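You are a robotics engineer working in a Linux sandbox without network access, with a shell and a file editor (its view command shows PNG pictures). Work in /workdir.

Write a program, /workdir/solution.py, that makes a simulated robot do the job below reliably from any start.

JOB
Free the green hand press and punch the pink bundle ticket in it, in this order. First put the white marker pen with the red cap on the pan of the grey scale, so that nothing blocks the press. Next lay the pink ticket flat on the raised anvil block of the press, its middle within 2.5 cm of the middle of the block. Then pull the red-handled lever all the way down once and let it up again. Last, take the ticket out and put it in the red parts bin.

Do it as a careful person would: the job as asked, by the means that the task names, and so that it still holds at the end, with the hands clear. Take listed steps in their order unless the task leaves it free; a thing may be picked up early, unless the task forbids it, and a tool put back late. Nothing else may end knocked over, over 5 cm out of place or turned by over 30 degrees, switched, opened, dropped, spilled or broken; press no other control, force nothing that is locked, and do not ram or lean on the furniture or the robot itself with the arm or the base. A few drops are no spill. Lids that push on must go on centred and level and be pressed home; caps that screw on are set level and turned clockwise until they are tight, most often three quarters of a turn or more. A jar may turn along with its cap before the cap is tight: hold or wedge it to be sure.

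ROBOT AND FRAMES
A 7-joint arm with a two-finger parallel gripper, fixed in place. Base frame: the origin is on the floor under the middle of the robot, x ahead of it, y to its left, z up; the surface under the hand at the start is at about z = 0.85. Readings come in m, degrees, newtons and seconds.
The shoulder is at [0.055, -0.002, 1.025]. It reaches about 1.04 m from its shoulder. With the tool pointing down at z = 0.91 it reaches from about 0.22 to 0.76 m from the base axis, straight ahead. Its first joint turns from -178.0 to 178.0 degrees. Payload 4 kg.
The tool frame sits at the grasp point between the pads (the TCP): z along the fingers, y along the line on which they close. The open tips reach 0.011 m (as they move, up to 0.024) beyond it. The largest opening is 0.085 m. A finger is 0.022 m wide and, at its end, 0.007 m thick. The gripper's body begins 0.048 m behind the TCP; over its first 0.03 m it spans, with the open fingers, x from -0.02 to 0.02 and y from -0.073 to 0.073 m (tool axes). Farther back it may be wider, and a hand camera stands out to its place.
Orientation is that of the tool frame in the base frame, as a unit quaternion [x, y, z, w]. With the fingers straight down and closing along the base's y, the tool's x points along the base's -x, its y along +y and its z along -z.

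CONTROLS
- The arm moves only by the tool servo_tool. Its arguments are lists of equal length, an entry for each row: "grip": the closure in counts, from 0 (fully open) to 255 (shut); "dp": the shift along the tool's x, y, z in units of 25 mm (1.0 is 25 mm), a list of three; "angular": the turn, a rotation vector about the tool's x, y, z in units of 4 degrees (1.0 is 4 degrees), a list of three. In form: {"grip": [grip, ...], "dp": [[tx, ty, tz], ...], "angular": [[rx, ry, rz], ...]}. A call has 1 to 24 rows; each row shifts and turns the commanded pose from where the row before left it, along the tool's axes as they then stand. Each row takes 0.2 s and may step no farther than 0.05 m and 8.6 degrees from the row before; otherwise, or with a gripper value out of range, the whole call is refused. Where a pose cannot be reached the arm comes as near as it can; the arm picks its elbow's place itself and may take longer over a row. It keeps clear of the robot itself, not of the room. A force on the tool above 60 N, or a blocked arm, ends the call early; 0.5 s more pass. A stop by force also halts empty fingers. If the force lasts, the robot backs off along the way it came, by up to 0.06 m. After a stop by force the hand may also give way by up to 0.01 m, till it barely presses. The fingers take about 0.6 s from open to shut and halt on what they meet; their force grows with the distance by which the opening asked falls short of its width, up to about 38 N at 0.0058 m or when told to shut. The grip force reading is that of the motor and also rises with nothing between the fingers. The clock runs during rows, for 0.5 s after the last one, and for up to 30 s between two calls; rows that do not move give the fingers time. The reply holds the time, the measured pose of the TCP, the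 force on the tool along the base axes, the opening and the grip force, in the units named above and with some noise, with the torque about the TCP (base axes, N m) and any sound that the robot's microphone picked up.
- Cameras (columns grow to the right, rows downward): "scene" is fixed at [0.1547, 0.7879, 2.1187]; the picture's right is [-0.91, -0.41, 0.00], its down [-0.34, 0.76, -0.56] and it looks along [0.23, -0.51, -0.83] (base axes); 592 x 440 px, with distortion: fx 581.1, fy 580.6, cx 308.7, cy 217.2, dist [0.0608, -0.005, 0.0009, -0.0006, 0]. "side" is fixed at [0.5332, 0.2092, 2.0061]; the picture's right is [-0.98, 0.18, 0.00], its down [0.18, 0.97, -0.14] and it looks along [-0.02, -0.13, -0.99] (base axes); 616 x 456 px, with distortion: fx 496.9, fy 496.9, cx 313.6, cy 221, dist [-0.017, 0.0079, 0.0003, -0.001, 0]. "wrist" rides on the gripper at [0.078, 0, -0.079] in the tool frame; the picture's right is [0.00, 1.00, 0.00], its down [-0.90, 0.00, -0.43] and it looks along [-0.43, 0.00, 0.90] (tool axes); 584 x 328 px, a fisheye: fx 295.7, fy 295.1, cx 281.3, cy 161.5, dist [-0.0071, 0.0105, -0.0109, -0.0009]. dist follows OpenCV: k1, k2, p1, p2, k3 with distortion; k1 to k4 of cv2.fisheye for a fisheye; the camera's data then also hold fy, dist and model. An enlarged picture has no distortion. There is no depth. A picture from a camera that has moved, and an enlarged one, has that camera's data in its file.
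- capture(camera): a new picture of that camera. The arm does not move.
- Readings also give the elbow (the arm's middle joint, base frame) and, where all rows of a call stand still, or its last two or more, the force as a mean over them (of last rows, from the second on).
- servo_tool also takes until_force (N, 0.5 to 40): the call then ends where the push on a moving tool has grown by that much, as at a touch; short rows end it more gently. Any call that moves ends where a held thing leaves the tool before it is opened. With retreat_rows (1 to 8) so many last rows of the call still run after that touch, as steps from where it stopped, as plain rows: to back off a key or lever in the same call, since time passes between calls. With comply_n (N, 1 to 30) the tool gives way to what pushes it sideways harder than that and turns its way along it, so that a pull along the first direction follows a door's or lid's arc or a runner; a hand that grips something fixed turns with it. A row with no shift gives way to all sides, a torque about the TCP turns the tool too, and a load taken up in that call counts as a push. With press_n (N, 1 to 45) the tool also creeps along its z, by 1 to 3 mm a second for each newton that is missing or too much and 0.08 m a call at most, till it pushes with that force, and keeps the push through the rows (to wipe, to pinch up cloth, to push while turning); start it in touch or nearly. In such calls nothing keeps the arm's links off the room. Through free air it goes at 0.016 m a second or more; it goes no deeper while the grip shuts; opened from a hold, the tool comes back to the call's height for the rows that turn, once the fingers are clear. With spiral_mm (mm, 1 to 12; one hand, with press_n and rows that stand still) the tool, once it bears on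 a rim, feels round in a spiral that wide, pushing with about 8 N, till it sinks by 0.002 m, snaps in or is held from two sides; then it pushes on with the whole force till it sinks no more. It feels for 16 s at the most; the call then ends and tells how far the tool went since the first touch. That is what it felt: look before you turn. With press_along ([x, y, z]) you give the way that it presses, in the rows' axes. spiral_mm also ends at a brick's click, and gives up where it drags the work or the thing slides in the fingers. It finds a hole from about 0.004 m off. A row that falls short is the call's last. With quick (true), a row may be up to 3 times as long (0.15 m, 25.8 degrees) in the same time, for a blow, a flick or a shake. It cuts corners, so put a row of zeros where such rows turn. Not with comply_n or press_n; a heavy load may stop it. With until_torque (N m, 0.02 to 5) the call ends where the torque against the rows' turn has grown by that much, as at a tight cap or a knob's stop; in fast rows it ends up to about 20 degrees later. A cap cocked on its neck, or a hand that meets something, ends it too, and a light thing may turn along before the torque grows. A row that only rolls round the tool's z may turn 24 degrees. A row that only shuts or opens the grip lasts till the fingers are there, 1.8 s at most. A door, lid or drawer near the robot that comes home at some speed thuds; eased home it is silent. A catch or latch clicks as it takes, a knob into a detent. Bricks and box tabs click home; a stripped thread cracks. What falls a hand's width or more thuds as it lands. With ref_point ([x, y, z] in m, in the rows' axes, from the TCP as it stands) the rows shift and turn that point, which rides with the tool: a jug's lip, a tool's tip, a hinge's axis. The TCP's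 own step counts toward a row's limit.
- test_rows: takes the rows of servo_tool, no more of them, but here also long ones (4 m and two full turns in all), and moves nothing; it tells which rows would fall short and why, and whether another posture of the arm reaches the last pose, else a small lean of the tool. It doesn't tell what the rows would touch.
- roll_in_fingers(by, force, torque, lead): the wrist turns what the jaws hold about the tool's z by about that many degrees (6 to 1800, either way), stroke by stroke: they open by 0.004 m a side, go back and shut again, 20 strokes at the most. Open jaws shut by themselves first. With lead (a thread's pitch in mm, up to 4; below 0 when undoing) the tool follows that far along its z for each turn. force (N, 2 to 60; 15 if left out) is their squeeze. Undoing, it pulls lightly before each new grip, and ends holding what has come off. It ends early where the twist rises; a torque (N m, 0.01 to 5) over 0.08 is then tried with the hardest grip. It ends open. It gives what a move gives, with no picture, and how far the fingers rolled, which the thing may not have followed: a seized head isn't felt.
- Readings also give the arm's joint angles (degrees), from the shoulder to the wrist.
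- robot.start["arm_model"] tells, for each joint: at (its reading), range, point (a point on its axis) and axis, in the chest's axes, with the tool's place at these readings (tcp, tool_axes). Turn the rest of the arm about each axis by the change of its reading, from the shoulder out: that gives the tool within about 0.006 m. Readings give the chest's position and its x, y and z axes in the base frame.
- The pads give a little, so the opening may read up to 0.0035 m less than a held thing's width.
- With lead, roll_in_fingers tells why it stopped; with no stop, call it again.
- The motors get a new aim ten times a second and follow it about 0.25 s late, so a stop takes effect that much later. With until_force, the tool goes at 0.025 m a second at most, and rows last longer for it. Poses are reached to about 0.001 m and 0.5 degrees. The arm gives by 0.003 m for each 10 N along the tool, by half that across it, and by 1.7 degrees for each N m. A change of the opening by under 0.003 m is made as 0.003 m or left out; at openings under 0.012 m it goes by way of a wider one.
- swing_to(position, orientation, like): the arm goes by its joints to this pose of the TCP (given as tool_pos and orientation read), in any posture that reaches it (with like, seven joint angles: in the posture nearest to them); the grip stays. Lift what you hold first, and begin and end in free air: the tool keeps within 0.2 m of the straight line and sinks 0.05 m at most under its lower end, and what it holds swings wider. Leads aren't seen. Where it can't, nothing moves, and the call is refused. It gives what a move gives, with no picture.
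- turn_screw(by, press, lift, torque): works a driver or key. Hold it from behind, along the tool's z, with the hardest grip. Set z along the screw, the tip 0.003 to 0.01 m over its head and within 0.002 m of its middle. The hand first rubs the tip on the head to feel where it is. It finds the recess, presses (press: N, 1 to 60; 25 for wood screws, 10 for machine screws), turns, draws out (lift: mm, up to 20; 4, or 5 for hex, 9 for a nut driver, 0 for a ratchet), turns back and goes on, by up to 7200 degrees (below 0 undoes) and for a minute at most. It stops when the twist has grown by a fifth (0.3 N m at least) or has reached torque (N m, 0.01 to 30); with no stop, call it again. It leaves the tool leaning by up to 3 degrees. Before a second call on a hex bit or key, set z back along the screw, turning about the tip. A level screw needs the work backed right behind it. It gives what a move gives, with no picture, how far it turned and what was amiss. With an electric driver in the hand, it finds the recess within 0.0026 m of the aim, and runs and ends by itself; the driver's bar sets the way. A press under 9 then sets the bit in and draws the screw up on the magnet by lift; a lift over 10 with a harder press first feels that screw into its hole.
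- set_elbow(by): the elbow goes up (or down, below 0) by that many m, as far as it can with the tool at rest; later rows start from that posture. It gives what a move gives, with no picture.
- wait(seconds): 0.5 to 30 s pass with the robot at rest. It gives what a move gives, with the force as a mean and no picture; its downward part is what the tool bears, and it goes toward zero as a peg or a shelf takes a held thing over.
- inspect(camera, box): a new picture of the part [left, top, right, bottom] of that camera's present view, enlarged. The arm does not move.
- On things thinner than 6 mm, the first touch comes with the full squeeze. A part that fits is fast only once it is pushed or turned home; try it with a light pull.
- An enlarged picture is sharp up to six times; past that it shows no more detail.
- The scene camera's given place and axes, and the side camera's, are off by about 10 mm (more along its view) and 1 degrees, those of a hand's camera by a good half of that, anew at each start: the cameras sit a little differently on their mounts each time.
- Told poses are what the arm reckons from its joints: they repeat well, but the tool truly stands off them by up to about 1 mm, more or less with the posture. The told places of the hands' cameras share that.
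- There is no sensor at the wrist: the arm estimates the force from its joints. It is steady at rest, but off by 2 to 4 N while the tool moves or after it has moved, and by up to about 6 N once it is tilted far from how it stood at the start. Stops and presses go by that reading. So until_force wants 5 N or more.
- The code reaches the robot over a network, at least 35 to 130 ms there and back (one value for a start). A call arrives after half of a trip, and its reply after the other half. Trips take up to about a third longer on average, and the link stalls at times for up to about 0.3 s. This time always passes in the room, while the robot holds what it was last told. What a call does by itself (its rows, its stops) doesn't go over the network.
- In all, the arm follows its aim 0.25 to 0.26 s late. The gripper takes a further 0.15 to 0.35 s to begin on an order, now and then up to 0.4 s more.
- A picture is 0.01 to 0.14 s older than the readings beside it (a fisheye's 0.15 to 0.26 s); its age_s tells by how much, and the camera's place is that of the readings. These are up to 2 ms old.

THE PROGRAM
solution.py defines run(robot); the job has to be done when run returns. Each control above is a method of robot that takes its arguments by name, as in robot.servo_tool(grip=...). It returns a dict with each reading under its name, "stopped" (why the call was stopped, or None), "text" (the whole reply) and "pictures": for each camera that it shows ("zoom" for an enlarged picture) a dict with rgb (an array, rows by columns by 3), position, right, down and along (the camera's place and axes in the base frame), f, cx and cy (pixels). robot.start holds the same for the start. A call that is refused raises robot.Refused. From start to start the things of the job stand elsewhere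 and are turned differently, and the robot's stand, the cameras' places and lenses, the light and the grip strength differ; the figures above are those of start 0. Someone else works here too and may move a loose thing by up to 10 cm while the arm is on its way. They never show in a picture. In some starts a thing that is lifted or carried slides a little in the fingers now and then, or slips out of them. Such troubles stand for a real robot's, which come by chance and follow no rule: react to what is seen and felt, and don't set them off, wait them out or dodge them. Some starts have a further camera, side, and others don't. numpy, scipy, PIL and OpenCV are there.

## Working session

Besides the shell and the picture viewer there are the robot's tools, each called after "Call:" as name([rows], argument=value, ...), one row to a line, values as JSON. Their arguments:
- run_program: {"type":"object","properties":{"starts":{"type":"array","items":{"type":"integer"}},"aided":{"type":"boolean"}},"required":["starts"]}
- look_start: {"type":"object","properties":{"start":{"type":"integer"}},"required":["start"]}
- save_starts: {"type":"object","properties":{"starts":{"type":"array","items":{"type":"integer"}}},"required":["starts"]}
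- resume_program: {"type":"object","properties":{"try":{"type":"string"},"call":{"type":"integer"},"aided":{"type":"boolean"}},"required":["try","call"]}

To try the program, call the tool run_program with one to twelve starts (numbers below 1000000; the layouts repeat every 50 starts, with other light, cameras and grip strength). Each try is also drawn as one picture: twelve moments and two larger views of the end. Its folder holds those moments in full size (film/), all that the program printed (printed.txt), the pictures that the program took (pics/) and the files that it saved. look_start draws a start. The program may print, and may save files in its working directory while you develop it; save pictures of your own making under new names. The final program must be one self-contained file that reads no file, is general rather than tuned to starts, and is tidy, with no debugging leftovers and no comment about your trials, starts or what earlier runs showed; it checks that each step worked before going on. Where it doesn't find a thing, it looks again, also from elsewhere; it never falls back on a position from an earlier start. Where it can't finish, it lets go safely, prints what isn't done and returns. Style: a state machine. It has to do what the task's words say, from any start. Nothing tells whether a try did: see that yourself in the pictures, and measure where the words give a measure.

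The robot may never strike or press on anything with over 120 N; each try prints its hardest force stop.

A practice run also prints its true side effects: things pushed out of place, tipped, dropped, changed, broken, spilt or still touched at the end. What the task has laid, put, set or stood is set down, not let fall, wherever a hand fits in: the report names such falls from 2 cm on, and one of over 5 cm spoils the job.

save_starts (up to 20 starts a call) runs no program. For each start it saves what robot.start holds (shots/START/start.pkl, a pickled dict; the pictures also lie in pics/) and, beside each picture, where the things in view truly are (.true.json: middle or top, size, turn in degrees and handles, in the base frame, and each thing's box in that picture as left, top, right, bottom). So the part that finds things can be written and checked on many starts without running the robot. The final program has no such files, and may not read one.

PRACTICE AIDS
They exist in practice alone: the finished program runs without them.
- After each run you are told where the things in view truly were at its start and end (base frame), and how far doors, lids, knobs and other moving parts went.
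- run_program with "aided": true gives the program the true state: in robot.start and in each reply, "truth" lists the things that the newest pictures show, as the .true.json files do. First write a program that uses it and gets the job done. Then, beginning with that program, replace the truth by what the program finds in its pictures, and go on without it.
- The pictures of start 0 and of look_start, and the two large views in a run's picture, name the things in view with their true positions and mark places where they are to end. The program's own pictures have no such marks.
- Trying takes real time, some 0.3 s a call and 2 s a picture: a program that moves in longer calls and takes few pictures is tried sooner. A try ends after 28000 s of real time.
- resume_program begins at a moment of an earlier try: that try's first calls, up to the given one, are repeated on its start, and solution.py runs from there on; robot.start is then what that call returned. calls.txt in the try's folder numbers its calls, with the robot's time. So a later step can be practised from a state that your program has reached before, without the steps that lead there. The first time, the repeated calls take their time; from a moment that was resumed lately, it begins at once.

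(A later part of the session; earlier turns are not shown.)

```bash
cd /workdir && sed -n 1,380p src/50_job.py
```

```text
# ---------------------------------------------------------------- the job

class State(Enum):
    FIND_PRESS = auto()
    SURVEY = auto()
    FIND_PEN = auto()
    PICK_PEN = auto()
    PLACE_PEN = auto()
    FIND_TICKET = auto()
    FREE_TICKET = auto()
    SLIDE_TICKET = auto()
    PINCH_TICKET = auto()
    LAY_TICKET = auto()
    PULL_LEVER = auto()
    BIN_TICKET = auto()
    RECOVER = auto()
    GIVE_UP = auto()
    DONE = auto()


ROBOT_POLE = (-0.075, 0.145, 0.7), (-0.025, 0.195, 2.2)
SURVEYED = 0.47
SWEEP = (-0.17, -0.05), (-0.15, -0.35), (0.1, -0.45), (0.12, -0.18), (-0.1, -0.65)
OVERHANG = 0.044
PINCH_DEPTH, PINCH_TILT, PINCH_OPENING = 0.036, 15, 0.05
LAY_PLACE = -0.027, 0.012
CLEAR_SPOT = -0.16, -0.17, 0.0
VISITS, TROUBLES = 60, 5

PEN_ON_PAN = (-PEN_HALF, -PEN_RADIUS, 0), (PEN_HALF, PEN_RADIUS, 0.045)
PEN_BALLS = np.array([(x, 0, 0, PEN_RADIUS) for x in np.linspace(-0.06, 0.06, 9)])
TICKET_BALLS = np.array([(*TICKET_HALF * (x, y), 0, 0.001)
                         for x in (-1, 0, 1) for y in np.linspace(-1, 1, 5)])


class Job:
    """The state machine: each state has a method of its name that returns the next state."""

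    def __init__(self, robot):
        self.arm = Arm(robot)
        self.eyes = Eyes(robot, self.arm)
        self.press = self.bench = self.scale = self.bin = self.pen = self.ticket = None
        self.held = self.in_hand = self.doubted = None
        self.way_out, self.pushed_at = [], []
        self.pen_placed = self.punched = self.binned = False

    def run(self):
        state, visits, troubles = State.FIND_PRESS, Counter(), Counter()
        while state is not State.DONE:
            visits[state] += 1
            if visits[state] > VISITS or troubles[state] >= TROUBLES:
                state = State.GIVE_UP
            try:
                state = getattr(self, state.name.lower())()
            except (Trouble, self.arm.robot.Refused) as trouble:
                print(f"{state.name}: {trouble}")
                troubles[state] += 1
                state = State.DONE if state is State.GIVE_UP else State.RECOVER
        for done, step in ((self.pen_placed, "the pen is not on the scale's pan"),
                           (self.punched, "the ticket is not punched"),
                           (self.binned, "the ticket is not in the bin")):
            if not done:
                print("Not done:", step)

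    # ------------------------------------------------------------ getting about

    def room(self, clutter=LOW_CLUTTER, lever=True, into_bin=False, heights=None):
        """What to keep off. The bench far from the press is taken to hold tall things."""
        front, left, back, stout = inv(self.press)[0, 3] + 0.2, 1.0, 0.26, 0.045
        if self.bench:
            front, left, stout = self.bench.front, self.bench.left, 0.014
        blocks = [PRESS_BASE, PRESS_ANVIL, *PRESS_CHEEKS, ((front, -2, -1), (2, left, 0)),
                  ((front, -2, -1), (2, -0.05, clutter))]
        if not into_bin:
            blocks.append(((front, -2, 0), (2, -SURVEYED, TALL_CLUTTER)))
        placed = [(np.eye(4), ROBOT_POLE)]
        if lever:
            placed.append((self.press @ lever_pose(0),
                           ((0, -stout, -stout), (LEVER_LENGTH + stout - 0.014, stout, stout))))
        if self.bin is not None:
            back = max(back, carry(inv(self.press) @ self.bin, corners(BIN_BLOCK))[:, 0].max())
            placed += [(self.bin, block) for block in (round_bin() if into_bin else [BIN_BLOCK])]
        blocks.append(((back, -2, 0), (2, 2, 2)))
        placed += [(self.press, block) for block in blocks]
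        return Room(placed) if heights is None else Room(placed, self.bench.relief(heights))

    def place_of(self, pose):
        local = inv(self.press) @ pose
        return np.array([local[0, 3], local[1, 3], wrap(yaw_of(local))])

    def pose_at(self, place, height=0.0):
        return self.press @ level(*place, height)

    def begin(self, routines, room, balls, preferences=0.0, enough=0.02):
        """Picks one of the hand paths and travels to where it begins; gives its index."""
        index, joints = self.arm.choose(routines, room, balls, np.array(preferences), enough)
        first = routines[index][0]
        way = np.array(subdivide([self.arm.pose, first], 0.02, 7))
        free = room.hand_clearance(way, self.arm.balls())
        if (len(way) < 10 and np.abs(joints - self.arm.joints).max() < 25
                and free.min() > min(0.03, *free[[0, -1]]) - 0.002):
            self.arm.move(first)
        else:
            self.arm.travel(joints, self.room())
        return index

    def back_out(self):
        """Leaves a tight place the way that was noted on going in."""
        while self.way_out:
            self.arm.move(self.way_out.pop(0), step=0.02, slack=0.02)

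    # ------------------------------------------------------------ looking

    def look_at(self, target, distance, leans, sides, headings, elsewhere=False):
        """Brings the hand's camera over a point and takes a picture.

        The camera stands toward one of `sides`, and the fingers lie toward one of `headings`
        from it; both are bearings in the press frame. The first of the leans is liked best.
        """
        poses, preferences = [], []
        now = self.arm.pose @ self.eyes.mount
        for lean, side, heading in product(leans, sides, headings):
            along = (self.press @ turn(Z, side) @ turn(Y, lean))[:3, :3] @ -Z
            down = (self.press @ turn(Z, heading))[:3, 0]
            camera = frame(target - distance * along, along, np.cross(down, along))
            way, spin = gap(camera, now)
            if (lean or side == sides[0]) and (way > 0.07 or not elsewhere):
                poses.append([camera @ inv(self.eyes.mount)])
                preferences.append(-abs(lean - leans[0]) / 60 - spin / 300)
        self.begin(poses, self.room(), self.arm.balls(), preferences, enough=0.05)
        return self.eyes.take()

    def view(self, shape, target, elsewhere):
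        """A picture of a thing from where nothing stands in the way."""
        x, y, _ = carry(inv(self.press), target)
        if np.hypot(x, y) < 0.12:
            return self.look_at(target, 0.27, (30, 40, 20), (180, 150, 210), (0, -30, 30),
                                elsewhere)
        distance = 0.42 if shape is BIN or self.in_bin(target) else 0.33
        return self.look_at(target, distance, (0, 15, 30), range(0, 360, 60), range(0, 360, 45),
                            elsewhere)

    def hints(self, shape, last):
        """Places to look at: where the thing was, where a fixed camera sees it, the whole bench."""
        if last is not None:
            yield last[:3, 3]
        for place in SWEEP:
            for name in self.eyes.fixed:
                fit = shape.find([self.eyes.take(name)], carry(self.press, (-0.05, -0.3, 0)), 0.55)
                if fit:
                    yield fit.pose[:3, 3]
                    break
            yield carry(self.press, (*place, 0))

    def locate(self, shape, last):
        """Measures a thing with the hand's camera; gives its pose and the picture."""
        elsewhere = False
        for target in self.hints(shape, last):
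            for _ in range(3):
                try:
                    picture = self.view(shape, target, elsewhere)
                except Unreachable:
                    break
                fit = shape.find([picture], target, 0.3)
                elsewhere = fit is None or gap(fit.pose, shift(target))[0] < 0.07
                if fit is None:
                    break
                if elsewhere and fit.shown > 0.55:
                    return fit.pose, picture
                target = fit.pose[:3, 3]
        raise Trouble(f"the {shape.name} is nowhere to be seen")

    def confirm(self, shape, pose, leeway=0.015):
        """Looks from where the hand is: the thing's pose, or None if it seems to be gone."""
        fit = shape.fit([self.eyes.take()], pose, LEVEL, 0.012)
        if shape.convinces(fit) and gap(fit.pose, pose)[0] < leeway:
            return fit.pose
        return pose if self.doubted_before(pose) else None

    def doubted_before(self, pose):
        """Notes a doubt; a pose that was doubted, and then measured alike again, stands."""
        doubted, self.doubted = self.doubted, pose
        return doubted is not None and gap(doubted, pose)[0] < 0.008

    def track(self, place):
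        """Looks from where the hand is: the ticket's place on the bench near that one, or None."""
        picture = self.eyes.take()
        spot, score = TICKET.search([picture], self.pose_at(place)[:3, 3], 0.06, ON_BENCH)
        fit = TICKET.fit([picture], spot @ ON_BENCH, LEVEL)
        if score < 0.3 or not TICKET.convinces(fit):
            return None
        seen = self.place_of(fit.pose)
        seen[2] = place[2] + wrap(seen[2] - place[2])
        return seen

    def in_bin(self, point, margin=0.0):
        limits = (*BIN_HALF - margin, BIN_HEIGHT - 0.025)
        return self.bin is not None and np.all(np.abs(carry(inv(self.bin), point)) < limits)

    def on_pan(self, pen):
        return np.abs(carry(inv(self.scale), pen[:3, 3]) - PAN_MIDDLE)[:2].max() < PAN_HALF - 0.03

    # ------------------------------------------------------------ holding

    def close_on(self, shape, in_hand, balls, widths, rows=2):
        """Shuts the fingers and makes sure that they hold something of the expected width."""
        self.arm.grip(0.0, rows)
        if not widths[0] < self.arm.width < widths[1]:
            raise Trouble(f"the fingers did not get the {shape.name}")
        self.held, self.in_hand = shape, in_hand
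        self.arm.load = np.column_stack([carry(in_hand, balls[:, :3]), balls[:, 3]])

    def check_hold(self):
        if self.arm.load is None or self.arm.width < 0.0008:
            self.arm.load = None
            raise Trouble(f"the {self.held.name} is no longer in the fingers")

    def let_go(self, opening, rows):
        self.held = self.arm.load = None
        self.arm.opening = max(self.arm.width - 0.003, 0)
        self.arm.grip(opening, rows)

    # ------------------------------------------------------------ states: the lie of the land

    def find_press(self):
        """Seeks the press with each camera, lifting and turning the arm between tries."""
        self.arm.grip(FULL_OPENING)
        aloft = shift(0.15 * Z) @ self.arm.pose
        for bearing in (None, 0, 35, -35, -70):
            if bearing is not None:
                self.arm.follow([turn(Z, bearing) @ aloft])
            for name in (*self.eyes.fixed, "wrist"):
                picture = self.eyes.take(name)
                fit = PRESS.find([picture], (0.25, 0), 0.85)
                if fit:
                    faces_robot = inv(fit.pose)[0, 3] < 0
                    self.press = fit.pose if faces_robot else fit.pose @ turn(Z, 180)
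                    fit = BIN.find([picture], self.press[:3, 3], 0.75)
                    self.bin = fit and fit.pose
                    return State.SURVEY
        print("The press is nowhere to be seen.")
        return State.GIVE_UP

    def survey(self):
        """Looks at the press from three sides, then measures the bench and what is on it."""
        views, leeway = [], np.array([0, -15, 15])
        for target, side, heading in (((-0.07, 0.02), 165, 0), ((-0.03, -0.05), 255, 90),
                                      ((-0.12, -0.11), 210, 170)):
            views.append(self.look_at(carry(self.press, (*target, 0)), 0.35, (25, 35),
                                      side + leeway, heading + leeway))
            if len(views) == 1:
                fit = PRESS.find(views, self.press[:3, 3], 0.1)
                if fit is None:
                    raise Trouble("the hand's camera does not see the press")
                self.press = fit.pose @ turn(Z, 180 * (fit.pose[:3, 0] @ self.press[:3, 0] < 0))
        self.press = self.eyes.calibrate(views, self.press)
        self.bench = Bench(self.press, views)
        pen = PEN.find(views, self.press[:3, 3], 0.15)
        scale = SCALE.find(views[-1:], carry(self.press, (-0.15, -0.3, 0)), 0.3)
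        self.scale = scale.pose if scale and scale.shown > 0.6 else self.locate(SCALE, None)[0]
        self.bin, picture = self.locate(BIN, self.bin)
        self.bench.update(picture)
        self.pen = pen and pen.pose
        return State.PICK_PEN if pen else State.FIND_PEN

    # ------------------------------------------------------------ states: the pen

    def find_pen(self):
        """Checks that the pen lies on the pan; if not, measures it from two sides."""
        self.arm.grip(FULL_OPENING)
        self.pen, picture = self.locate(PEN, self.pen)
        scale = SCALE.find([picture], self.scale[:3, 3], 0.15)
        self.scale = scale.pose if scale and scale.shown > 0.5 else self.scale
        self.pen_placed = self.on_pan(self.pen)
        if self.pen_placed:
            return State.DONE if self.binned else State.FIND_TICKET
        pictures = [picture, self.view(PEN, self.pen[:3, 3], True)]
        fit = PEN.find(pictures, self.pen[:3, 3], 0.05)
        if fit is None:
            raise Trouble("the pictures of the pen do not agree")
        lying = PEN.lying(pictures, fit.pose, 7, 0.009)
        self.pen = fit.pose if lying is None else lying
        return State.PICK_PEN

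    def pick_pen(self):
        """Takes the pen by its free end and draws it out, or where there is room if it is loose."""
        pen = self.pen
        wedged = pen[2, 3] > BENCH_Z + ANVIL_TOP
        on_bench = pen[2, 3] < BENCH_Z + 2 * PEN_RADIUS
        if wedged and pen[:3, 0] @ self.press[:3, 0] > 0:
            pen = pen @ turn(Z, 180)
        opening, above, places, fuss = ((0.045, 0.015, [0.04], 1) if wedged else
                                        (0.031, 0.018, np.linspace(-0.035, 0.035, 5), 10))
        routines, holds, preferences = [], [], []
        for along, roll, pitch, flip in product(places, range(-40, 41, 10), (0, 10, 20, 30),
                                                (0, 180)):
            grasp = (shift(along * X) @ turn(Y, pitch) @ shift(above * Z) @ turn(X, 180)
                     @ turn(Z, flip))
            tool = pen @ turn(X, roll) @ grasp
            drawn = shift(0.09 * wedged * pen[:3, 0]) @ tool
            routines.append([tool @ shift(-0.08 * Z), tool, drawn, shift(0.07 * Z) @ drawn])
            holds.append(inv(grasp))
            tips = carry(inv(self.press) @ tool, finger_balls(opening)[[0, 1, 7, 8], :3])
            cramped = on_bench * np.clip(0.01 - self.bench.distance(tips).min(), 0, 0.02)
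            preferences.append(-fuss * (abs(roll) / 100 + pitch / 40) - 10 * abs(along)
                               - 200 * cramped)
        self.arm.grip(opening)
        index = self.begin(routines, self.room(0), hand_balls(opening), preferences, 0.008)
        hover, tool, drawn, lifted = routines[index]
        if self.confirm(PEN, self.pen, 0.007) is None:
            return State.FIND_PEN
        self.way_out = [hover]
        self.arm.move(tool @ shift(-0.025 * Z), step=0.02)
        if self.arm.touch(tool, 8) and gap(self.arm.pose, tool)[0] > 0.004:
            raise Trouble("something is in the way of the fingers")
        self.close_on(PEN, holds[index], PEN_BALLS, (0.012, 0.022))
        self.way_out = [drawn, lifted]
        self.back_out()
        self.check_hold()
        return State.PLACE_PEN

    def place_pen(self):
        """Lowers the pen, corner to corner, onto the middle of the pan."""
        rests = [shift(PAN_MIDDLE + PEN_RADIUS * Z) @ turn(Z, yaw) @ inv(self.in_hand)
                 for yaw in (45, 135, 225, 315)]
        routines = [[shift(up * Z) @ self.scale @ rest for up in (0.09, 0.02)] for rest in rests]
        rest = rests[self.begin(routines, self.room(0), self.arm.balls())]
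        self.check_hold()
        scale = self.confirm(SCALE, self.scale)
        if scale is None:
            self.scale = self.locate(SCALE, self.scale)[0]
            return State.PLACE_PEN
        self.scale, tool = scale, scale @ rest
        self.way_out = [shift(0.09 * Z) @ tool]
        self.arm.move(shift(0.025 * Z) @ tool, step=0.02)
        if not self.arm.touch(shift(-0.012 * Z) @ tool):
            raise Trouble("the pen did not meet the pan")
        self.check_hold()
        self.let_go(0.036, 5)
        self.pen = tool @ self.in_hand
        self.back_out()
        fit = PEN.find([self.eyes.take()], self.pen[:3, 3], 0.05)
        self.pen_placed = fit is not None and self.on_pan(fit.pose)
        if not self.pen_placed:
            return State.FIND_PEN
        return State.FIND_PEN if self.binned else State.FIND_TICKET

    # ------------------------------------------------------------ states: the ticket

    def find_ticket(self):
        """Sees where the ticket is and how it lies, and chooses what comes next by that."""
        self.arm.grip(FULL_OPENING)
        untouched = self.ticket is None
        self.ticket, picture = self.locate(TICKET, self.ticket)
        lying = TICKET.lying([picture], self.ticket, 4, 0.007)
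        if lying is None and not self.in_bin(self.ticket[:3, 3], 0.02):
            pictures = [picture, self.view(TICKET, self.ticket[:3, 3], True)]
            fit = TICKET.find(pictures, self.ticket[:3, 3], 0.05)
            if fit is None:
                raise Trouble("the pictures of the ticket do not agree")
            self.ticket, lying = fit.pose, TICKET.lying(pictures, fit.pose, 5, 0.008)
        self.binned = self.in_bin(self.ticket[:3, 3])
        if self.binned:
            return State.FIND_PEN if self.punched else State.GIVE_UP
        if lying is None:
            return State.FREE_TICKET
        self.ticket, place = lying, self.place_of(lying)
        if lying[2, 3] < BENCH_Z + ANVIL_TOP:
            self.bench.update(picture, lying if untouched else None)
            return State.SLIDE_TICKET if self.bench.clearance(place) > -0.01 else State.FREE_TICKET
        off_middle = np.linalg.norm(place[:2] - ANVIL_MIDDLE)
        if off_middle < 0.021 and not self.punched:
            return State.PULL_LEVER
        return State.PINCH_TICKET if off_middle < 0.06 else State.FREE_TICKET

    def slide_plan(self):
        """The ways from where the ticket lies to where one end overhangs the bench's left edge."""
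        goal = (PRESS_BASE[0][0] - 0.08, self.bench.left + OVERHANG - TICKET_HALF[1], 0.0)
        shoulder = carry(inv(self.press), self.arm.shoulder)
        return SlidePlan(self.bench, self.place_of(self.ticket), goal, shoulder)
```

```bash
cd /workdir && sed -n 381,700p src/50_job.py; cat dev/hook.py
```

```text
    def free_ticket(self):
        """Gives a ticket that leans or lies on something one light push toward bare bench."""
        known = [(self.press, b) for b in (PRESS_BASE, PRESS_ANVIL, *PRESS_CHEEKS, *PRESS_BOLTS)]
        heights = self.bench.heights(known + [(self.scale, SCALE_TOP), (self.scale, SCALE_KEY),
                                              (self.pen, PEN_ON_PAN), (self.bin, BIN_BLOCK)])
        pushes = self.slide_plan().pushes(inv(self.press) @ self.ticket, heights)
        pushes = sorted(((gain / 200 - 2 * sum(np.linalg.norm(start - spot) < 0.015
                                               for spot in self.pushed_at), start, end)
                         for gain, start, end in pushes), key=lambda push: -push[0])[:12]
        if not pushes:
            raise Trouble("the ticket is hemmed in")
        slants = [(0, 0), *product((20, 40), range(0, 360, 60))]
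        routines, spots, preferences = [], [], []
        for (merit, *way), (lean, side), flip in product(pushes, slants, range(0, 360, 90)):
            slant = turn(Z, side) @ turn(Y, lean) @ turn(X, 180) @ turn(Z, flip)
            start, end = (self.press @ shift(spot + 0.006 * Z) @ slant @ shift(-fingertip(0) * Z)
                          for spot in way)
            routines.append([shift(0.08 * Z) @ start, start, end])
            spots.append(way[0])
            preferences.append(merit - lean / 40)
        self.arm.grip(0.0)
        balls = hand_balls(0)[hand_balls(0)[:, 3] > 0.01]
        index = self.begin(routines, self.room(0, heights=heights), balls, preferences, 0.008)
        hover, start, end = routines[index]
        self.pushed_at.append(spots[index])
        self.way_out = [hover]
        self.arm.move(shift(0.04 * Z) @ start, step=0.015)
        self.arm.touch(shift(-0.006 * Z) @ start)
        short = self.arm.pose[2, 3] - start[2, 3]
        if short < 0.008:
            self.arm.touch(shift(short * Z) @ end, 7)
            self.way_out = [shift(0.3 * (start - end)[:3, 3] + 0.07 * Z) @ self.arm.pose]
        self.back_out()
        return State.FIND_TICKET

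    def slide_ticket(self):
        """Drags the ticket with the fingertips till one end overhangs the bench's left edge."""
        place, plan = self.place_of(self.ticket), self.slide_plan()
        path = plan.path(place)
        if self.bench.clearance(path).min() < -0.02:
            raise Trouble("the ticket is hemmed in")
        leg, flip = self.begin_leg(path)
        if leg is None:
            return State.FREE_TICKET
        rest = plan.cost_at(leg[-1])
        for _ in range(40):
            seen = self.track(place)
            if seen is None or not plan.covers(seen):
                return State.FIND_TICKET
            self.ticket = self.pose_at(seen) @ ON_BENCH
            if np.all(np.abs(seen - plan.goal)[:2] < (0.015, 0.004)) and -7 < wrap(seen[2]) < 4:
                return State.PINCH_TICKET
            place = plan.next_stop(seen, rest)
            if not self.drag(seen, place, flip):
                return State.FIND_TICKET
            self.ticket = self.pose_at(place) @ ON_BENCH
            if rest and plan.cost_at(place) <= rest:
                return State.FIND_TICKET
        raise Trouble("the ticket does not slide to the edge")

    def begin_leg(self, path):
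        """Takes up a posture for as much of the path as it can; gives that, and the hand's flip."""
        balls = np.vstack([hand_balls(0.05), WRIST_BALLS + (0, 0, 0.05, 0)])
        for leg in (path[:count] for count in (len(path), 60, 35, 20, 10, 4)):
            routines = [[self.over(self.pose_at(p, 0.05), flip) for p in (*leg[::6], leg[-1])]
                        for flip in (180, 0)]
            with suppress(Unreachable):
                return leg, (180, 0)[self.begin(routines, self.room(0), balls, (1, 0))]
        return None, None

    def over(self, spot, flip, opening=0.0):
        """Tool pose with the fingertips on a level spot.

        The hand leans toward the shoulder to reach far, and away from the lever and the bin;
        with open fingers it leans only so that both tips stay down.
        """
        def toward(point):
            return carry(inv(spot), point) * (1, 1, 0)

        reach = -toward(self.arm.shoulder)
        lean = unit(reach) * np.clip(190 * (np.linalg.norm(reach) - UPRIGHT_REACH), 0, 30)
        wall = carry(self.bin, np.clip(carry(inv(self.bin), spot[:3, 3]), *BIN_BLOCK))
        for berth in toward([carry(self.press, LEVER_TIP), wall]):
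            lean += unit(berth) * 190 * max(BERTH - np.linalg.norm(berth), 0)
        return (spot @ turn(np.cross(lean, Z) * (opening == 0, 1, 0), 1) @ turn(X, 180)
                @ turn(Z, flip) @ shift(-fingertip(opening) * Z))

    def drag(self, start, stop, flip):
        """One drag: by shut fingers, or by wide open ones if the ticket has to turn.

        The ticket lags behind the fingertips, so they begin behind its middle and go a little
        farther than it should. Open fingers sit so that their knuckles keep off things.
        Tells whether the ticket still lay under the fingertips when they came down.
        """
        change = (inv(self.pose_at(start)) @ self.pose_at(stop))[:2, 3]
        spin = stop[2] - start[2]
        opening = 0.08 if abs(spin) > 3.5 else 0.0
        slack, most = TICKET_HALF - (0.018, opening / 2 + 0.014), np.array([0.003, 0.003, 8])
        seat = -0.25 * change
        if opening:
            knuckles = carry(np.array([level(*start), level(*stop)]), [-0.074 * Y, 0.074 * Y])
            right, left = self.bench.distance(knuckles).min(axis=0) - 0.012
            seat[1] = np.median([-right, seat[1], left])
        elif self.bench.inside(stop) < 0.04:
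            seat[1] = min(seat[1], -0.015 * np.cos(np.radians(stop[2])))
        lead = np.clip((0.1, 0.1, 0.3) * np.array([*change, spin]), -most, most)
        seat = shift(*np.clip(seat, -slack, slack), TICKET_THICKNESS)
        down = self.over(self.pose_at(start) @ seat, flip, opening)
        end = self.over(self.pose_at(stop) @ level(*lead, 0) @ seat, flip, opening)
        self.arm.opening = opening
        self.arm.move(shift(0.04 * Z) @ down)
        self.way_out = [shift(0.06 * Z) @ down]
        self.arm.move(shift(0.012 * Z) @ down, step=0.012)
        if not self.arm.touch(shift(-0.008 * Z) @ down):
            raise Trouble("the fingertips did not meet the ticket")
        seen = self.track(start)
        moved = seen is None or np.any(np.abs(seen - start) > (0.008, 0.008, 6))
        if moved and not self.doubted_before(self.pose_at(start)):
            self.back_out()
            return False
        end = shift((self.arm.aim[2, 3] - down[2, 3]) * Z) @ end
        self.arm.follow([end], step=0.005 if opening else 0.008, degrees=3, settle=3,
                        press_n=6 if opening else 8, press_along=(-down[2, :3]).tolist())
        self.arm.aim, self.way_out = self.arm.pose, []
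        self.arm.move(shift(0.032 * Z) @ self.arm.pose, slack=0.02)
        self.arm.move(self.over(self.pose_at(stop, 0.05), flip), slack=0.02)
        return True

    def pinch_ticket(self):
        """Gets a finger under an overhanging end; shutting tips the ticket about its far edge."""
        on_anvil = self.ticket[2, 3] > BENCH_Z + ANVIL_TOP / 2
        ticket = self.pose_at(self.place_of(self.ticket), self.ticket[2, 3] - BENCH_Z)
        routines, holds, preferences = [], [], []
        for end, inset in product((1, -1), (0.009, 0.006, 0.003)):
            tcp = PINCH_DEPTH - fingertip(0) - TICKET_HALF[0], end * (TICKET_HALF[1] - inset), 0
            holds.append(inv(frame(tcp, X, -end * Y)))
            tool = tipped(ticket) @ inv(holds[-1])
            near = shift(carry(ticket, (-0.055, 0.005 * end, 0)) - ticket[:3, 3]) @ tool
            hover = shift(carry(ticket, (-0.085, 0.015 * end, 0.08)) - ticket[:3, 3]) @ tool
            routines.append([hover, near, tool])
            preferences.append(end / 2 + 100 * inset)
        self.arm.grip(PINCH_OPENING)
        try:
            index = self.begin(routines, self.room(0), hand_balls(PINCH_OPENING), preferences,
                               0.005)
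        except Unreachable:
            return State.FREE_TICKET
        hover, near, tool = routines[index]
        if self.confirm(TICKET, ticket, 0.01) is None:
            return State.FIND_TICKET
        self.way_out = [hover]
        self.arm.move(near, step=0.02)
        self.way_out = [near, hover]
        self.arm.move(tool, step=0.008)
        self.close_on(TICKET, holds[index], TICKET_BALLS, (0.0008, 0.005), rows=12)
        way = ([(0, 0, 0.006), (-0.04, 0, 0.01), (-0.14, 0, 0.04)] if on_anvil
               else [(0, 0, 0.025), (0, -0.07, 0.06)])
        self.way_out = [shift(self.press[:3, :3] @ step) @ tool for step in way]
        self.back_out()
        self.check_hold()
        return State.BIN_TICKET if self.punched else State.LAY_TICKET

    def lay_ticket(self):
        """Sets the ticket's far edge on the anvil; opening the fingers lowers the rest of it."""
        end = -np.sign(self.arm.pose[:3, 0] @ self.press[:3, 1])
        ticket = self.pose_at((LAY_PLACE[0], end * LAY_PLACE[1], 0)) @ ON_ANVIL

        def hand(*offset):
            return shift(self.press[:3, :3] @ offset) @ tipped(ticket) @ inv(self.in_hand)

        ready = hand(-0.11, 0, 0.02)
        self.begin([[ready, hand(0, 0, 0.008)]], self.room(0), WRIST_BALLS)
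        self.way_out = [ready]
        self.arm.move(hand(-0.03, 0, 0.008), step=0.02)
        self.arm.move(hand(0, 0, 0.008), step=0.008)
        self.arm.move(hand(0, 0, 0.001), step=0.003)
        self.check_hold()
        self.let_go(PINCH_OPENING, 9)
        self.ticket = ticket
        self.way_out = [hand(-0.06, 0.008 * end, 0.001), hand(-0.1, 0.008 * end, 0.08)]
        self.back_out()
        return State.FIND_TICKET

    def pull_lever(self):
        """Takes the handle from the side, follows its arc till it stops, and brings it back up."""
        def hand(pulled, flip):
            grasp = frame((LEVER_GRIP, -0.005, 0), Y, -X) @ turn(Z, flip)
            return self.press @ lever_pose(pulled) @ grasp

        def pulled():
            x, _, z = carry(inv(self.press @ lever_pose(0)), self.arm.pose[:3, 3])
            return np.degrees(np.arctan2(z, x))

        self.arm.grip(0.07)
        routines = [[hand(0, flip) @ shift(-0.09 * Z), *(hand(a, flip) for a in range(0, 56, 11))]
                    for flip in (0, 180)]
        flip = 180 * self.begin(routines, self.room(0, lever=False), hand_balls(0.03))
        self.way_out = [hand(0, flip) @ shift(-0.09 * Z)]
        self.arm.move(hand(0, flip), step=0.02)
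        self.arm.grip(0.0)
        if not 0.02 < self.arm.width < 0.034:
            raise Trouble("the fingers did not get the lever's handle")
        asked = LEVER_TRAVEL - 2.5
        stopped = self.arm.follow([hand(a, flip) for a in np.linspace(2.5, asked, 21)])
        while not stopped and asked < LEVER_TRAVEL + 10:
            before = pulled()
            asked += max(1.0, LEVER_TRAVEL - 1 - before)
            stopped = self.arm.follow([hand(asked, flip)], step=0.002)
            if before > LEVER_TRAVEL - 2 and pulled() - before < 0.4:
                break
        self.punched = pulled() > LEVER_TRAVEL - 3
        self.arm.follow([hand(a, flip) for a in np.linspace(pulled(), 0, 22)])
        self.arm.grip(0.07)
        self.back_out()
        if not self.punched:
            raise Trouble("the lever did not go all the way down")
        return State.FIND_TICKET

    def bin_ticket(self):
        """Stands the ticket on the bin's floor, leaning, and lets it tip over.

        The hand turns downward over clear bench, and then goes straight across to the bin.
        """
        stands, routines, preferences = [], [], []
        for yaw, lean, pitch, across, along in product(
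                (0, 180), (-20, -12, 12, 20), (0, 8, -8), (0.02, 0.035, 0.05), (-0.025, 0, 0.025)):
            rise = BIN_FLOOR + TICKET_HALF[1] * np.sin(np.radians(abs(pitch)))
            edge = turn(Z, yaw) @ shift(along, np.sign(lean) * across, rise)
            middle = edge @ turn(X, 180 + lean) @ turn(Y, pitch) @ shift(-TICKET_HALF[0] * Z)
            stands.append(middle @ shift(-self.in_hand[:3, 3]))
            tool = self.bin @ stands[-1]
            hover = tool @ shift(-0.2 * Z)
            lookout = hover @ shift(0.04, 0, -0.06) @ turn(Y, 17)
            aside = (carry(self.press, CLEAR_SPOT) - (lookout @ self.in_hand)[:3, 3]) * (1, 1, 0)
            routines.append([shift(aside) @ lookout, lookout, hover, tool])
            preferences.append(abs(lean) / 60 - abs(pitch) / 16 - 8 * abs(along))
        balls = np.vstack([hand_balls(0.028), self.arm.load])
        index = self.begin(routines, self.room(0, into_bin=True), balls, preferences, 0.015)
        stand = stands[index]
        self.arm.move(routines[index][1])
        self.check_hold()
        pose = self.confirm(BIN, self.bin)
        if pose is None:
            self.bin = self.locate(BIN, self.bin)[0]
            return State.BIN_TICKET
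        self.bin, tool = pose, pose @ stand
        self.arm.move(tool @ shift(-0.2 * Z))
        self.way_out = [tool @ shift(-0.2 * Z)]
        self.arm.move(tool @ shift(-0.12 * Z), step=0.025)
        for _ in range(3):
            if not self.arm.touch(tool @ shift(0.03 * Z)):
                raise Trouble("the ticket did not meet the bin's floor")
            short = (inv(self.arm.pose) @ tool)[2, 3]
            if short < 0.015:
                break
        if short > 0.035:
            raise Trouble("something is in the way into the bin")
        self.let_go(0.028, 6)
        self.ticket = self.bin
        self.back_out()
        return State.FIND_TICKET

    # ------------------------------------------------------------ states: trouble

    def recover(self):
        """Gets the hand clear, and takes the job up again from what is still in it."""
        if self.arm.load is None:
            if self.held:
                below = level(*(self.arm.pose @ self.in_hand)[:2, 3], 0)
                if self.held is PEN:
                    self.pen = below
                else:
                    self.ticket = below
            self.held = None
            self.arm.grip(max(self.arm.width + 0.02, PINCH_OPENING))
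        self.back_out()
        if self.bench is None or self.scale is None or self.bin is None:
            return State.FIND_PRESS if self.bench is None else State.SURVEY
        if self.held is PEN:
            return State.PLACE_PEN
        if self.held is TICKET:
            return State.BIN_TICKET if self.punched else State.LAY_TICKET
        return State.FIND_TICKET if self.pen_placed and not self.binned else State.FIND_PEN

    def give_up(self):
        """Sets down what the hand holds on bare bench, and lifts the hand clear."""
        self.back_out()
        if self.arm.load is not None:
            places = np.mgrid[-0.4:0:0.02, -0.3:0.1:0.02, 0:1].reshape(3, -1).T
            free = np.minimum(self.bench.clearance(places), self.bench.inside(places) - 0.07)
            grip = inv(self.in_hand) if self.held is PEN else turn(X, 180)
            routines = [[self.pose_at(places[free.argmax()], z) @ turn(Z, yaw) @ grip
                         for z in (0.15, 0.07)] for yaw in range(0, 360, 45)]
            hover = routines[self.begin(routines, self.room(0), self.arm.balls())][0]
            self.arm.touch(shift(-0.16 * Z) @ hover)
            self.let_go(0.04, 6)
            self.arm.move(hover)
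        return State.DONE


def tipped(ticket):
    """The ticket's pose once it is tipped up about its far edge."""
    return ticket @ shift(TICKET_HALF[0] * X) @ turn(Y, PINCH_TILT) @ shift(-TICKET_HALF[0] * X)


def round_bin():
    """Blocks for the bin's walls, and for the unknown things that may stand round it."""
    (x, y), blocks = BIN_HALF, []
    for inset, outer, height in ((0.005, 0.03, BIN_HEIGHT), (-0.03, 0.25, TALL_CLUTTER)):
        a, b, c, d = x - inset, y - inset, x + outer, y + outer
        blocks += [((a, -d, 0), (c, d, height)), ((-c, -d, 0), (-a, d, height)),
                   ((-c, b, 0), (c, d, height)), ((-c, -d, 0), (c, -b, height))]
    return blocks


def run(robot):
    Job(robot).run()


# ======== dev hook
import sys as _sys, time as _time, traceback as _tb
np.set_printoptions(precision=1, suppress=True, linewidth=200)
import json as _json
_LOG = open('log.txt', 'w'); _SHOTS = open('shots.txt', 'w')
_S = dict(job=None, truth={}, n=0, t=0, depth=0, lastpic='')
def _log(*a):
    print(*[round(float(x), 3) if isinstance(x, (float, np.floating)) else x for x in a], file=_LOG, flush=True)
class _Robot:
    def __init__(s, robot):
        s._r = robot; s.start = robot.start; s.Refused = robot.Refused; s._note(robot.start)
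    def _note(s, r):
        t = r.get('truth')
        if t:
            t = t['things'] if isinstance(t, dict) else t
            _S['truth'].update({k['name']: k for k in t})
        _S['t'] = r.get('t', _S['t'])
    def __getattr__(s, name):
        f = getattr(s._r, name)
        def call(**k):
            _S['n'] += 1
            try: r = f(**k)
            except s.Refused as e:
                _log('   REFUSED', _S['n'], name, str(e)[:200]); raise
            s._note(r)
            if name == 'capture':
                j = _S['job']; out = []
                t = r.get('truth') or []
                t = t['things'] if isinstance(t, dict) else t
                for q in t:
                    if q['name'] in ('marker pen', 'bundle ticket') and j.press is not None:
                        c = np.array(q['centre']); h = carry(inv(j.arm.pose), c)
                        out.append('%s %s %.0f/%s' % (q['name'].split()[1], np.round(carry(inv(j.press), c) * 1000).astype(int), q['yaw'] - yaw_of(j.press), q.get('tilt')) + (' hand %s' % (h * 1000) if np.linalg.norm(h) < 0.08 and j.arm.width < 0.02 else ''))
                _S['pics'] = _S.get('pics', 0) + 1; idx = _S['n'] + _S['pics']
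                _log('  pic', _S['n'], '#%d' % idx, k['camera'], 't', _S['t'], ' | '.join(out))
                L = lambda m: None if m is None else np.round(m, 6).tolist()
                print(_json.dumps(dict(idx=idx, cam=k['camera'], state=_S.get('state'), tool=L(j.arm.pose), w=j.arm.width, load=L(j.arm.load), corr=L(j.eyes.correction), press=L(j.press), true={n: L(_true(n)) for n in ('press', 'scale', 'bin', 'ticket', 'pen')}, tilt={n: _S['truth'].get(n, {}).get('tilt') for n in ('marker pen', 'bundle ticket')})), file=_SHOTS, flush=True)
            if r.get('stopped') and not (k.get('until_force') and 'as was asked' in r['stopped']): _log('   stop', _S['n'], r['stopped'][:150])
            for w in ('thud', 'click', 'crack'):
                if w in r.get('text', '') and name != 'capture': _log('   sound', _S['n'], [l for l in r['text'].split('\n') if w in l][0][:120])
            return r
        return call
def _true(name):
    T = _S['truth']
    def flat(n, d, z=None):
        k = T[n]; return level(*k.get('centre', k.get('top'))[:2], k['yaw'] + d, BENCH_Z if z is None else k['centre'][2])
    try:
        return dict(press=lambda: flat('snap press anvil', 90), scale=lambda: flat('bench scale', 90), bin=lambda: flat('packed bin', -90), ticket=lambda: flat('bundle ticket', 90, 1), pen=lambda: flat('marker pen', 0, 1))[name]()
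    except KeyError: return None
def _err(name, pose):
    t = _true(name); j = _S['job']; s = ''
    if j is not None and j.press is not None:
        l = inv(j.press) @ pose; s = 'at %s yaw %.0f tilt %.0f' % (np.round(l[:3, 3] * 1000).astype(int), yaw_of(l), tilt_of(l))
    if t is not None:
        d = inv(t) @ pose; s += ' ERR %s' % np.r_[d[:3, 3] * 1000, wrap(yaw_of(d))]
    return s
def _wrap(cls, name, after):
    f = getattr(cls, name)
    def g(self, *a, **k):
        t0 = _time.process_time(); _S['depth'] += cls is Shape
        try: r = f(self, *a, **k)
        finally: _S['depth'] -= cls is Shape
        after(self, r, a, _time.process_time() - t0); return r
    setattr(cls, name, g)
def _fit(s, r, a, dt):
    if not _S['depth']: _log('   fit', s.name, 'shown', r.shown, 'matched', r.matched, _err(s.name, r.pose))
_wrap(Shape, 'fit', _fit)
_wrap(Shape, 'find', lambda s, r, a, dt: _log('   find', s.name, *(('shown', r.shown, 'matched', r.matched, _err(s.name, r.pose)) if r else ('NONE',)), 'cpu %.1f' % dt))
_wrap(Arm, 'touch', lambda s, r, a, dt: _log('   touch', _S['n'], r, 'left %.1f' % (1000 * gap(s.pose, a[0])[0]), 'F', s.force))
_wrap(Job, 'close_on', lambda s, r, a, dt: _log('   closed', _S['n'], s.arm.width))
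_wrap(Job, 'drag', lambda s, r, a, dt: _log('   drag', _S['n'], a[0] * (1000, 1000, 1), '->', a[1] * (1000, 1000, 1), '' if r else 'MOVED'))
_wrap(Job, 'track', lambda s, r, a, dt: _log('   track', None if r is None else (r - a[0]) * (1000, 1000, 1)))
_wrap(Job, 'begin', lambda s, r, a, dt: _log('   begin', _S['n'], r, 'of', len(a[0]), 'q', np.round(s.arm.joints).astype(int), 'cpu %.1f' % dt))
_wrap(Bench, '__init__', lambda s, r, a, dt: _log('   bench left', s.left, 'front', s.front))
_wrap(Eyes, 'calibrate', lambda s, r, a, dt: _log('   correction', s.correction[:3, 3] * 1000, Rotation.from_matrix(s.correction[:3, :3]).as_rotvec(degrees=True)))
_wrap(SlidePlan, '__init__', lambda s, r, a, dt: (_log('   plan cpu %.1f' % dt), cv2.imwrite('map%d.png' % _S['n'], np.uint8(np.clip(128 + 2000 * s.bench.free, 0, 255) * (s.bench.free > 0))[::-1, ::-1])))
def _state(name):
    f = getattr(Job, name)
    def g(self):
        _S['job'] = self; _S['state'] = name; _log('STATE', name, 'call', _S['n'], 't', _S['t'])
        try: return f(self)
        except (Trouble, self.arm.robot.Refused) as e:
            _log('TROUBLE', name, e); raise
        except Exception:
            _log('CRASH', _tb.format_exc()); raise
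    setattr(Job, name, g)
for _s in State:
    if _s is not State.DONE: _state(_s.name.lower())
_touch0 = Arm.touch
def _touch1(s, pose, *a):
    j = _S['job']
    if _S['state'] == 'free_ticket': _log('   go', *[np.round(carry(inv(j.press), carry(q, fingertip(0) * Z)) * 1000).astype(int) for q in (s.pose, pose)], 'lean %.0f' % (180 - tilt_of(pose)))
    return _touch0(s, pose, *a)
Arm.touch = _touch1
_swing0 = Arm._swing
def _swing1(s, q):
    a = s.joints; j = _S['job']; ok = _swing0(s, q)
    if not ok: _log('   refused from', np.round(a).astype(int), 'to', np.round(q).astype(int))
    elif s.load is not None and j.press is not None:
        way = carry(inv(j.press) @ s.chain.forward(np.linspace(a, q, 3)[1:])[0], s.load[:, :3].mean(axis=0)[None])[:, 0]
        _log('   carried', *np.round(way * 1000).astype(int), 'q', np.round(s.joints).astype(int))
    return ok
Arm._swing = _swing1
def run(robot):
    job = Job(_Robot(robot)); job.run()
    _log('END t', _S['t'], 'calls', _S['n'], 'cpu %.0f' % _time.process_time(), job.pen_placed, job.punched, job.binned)
```

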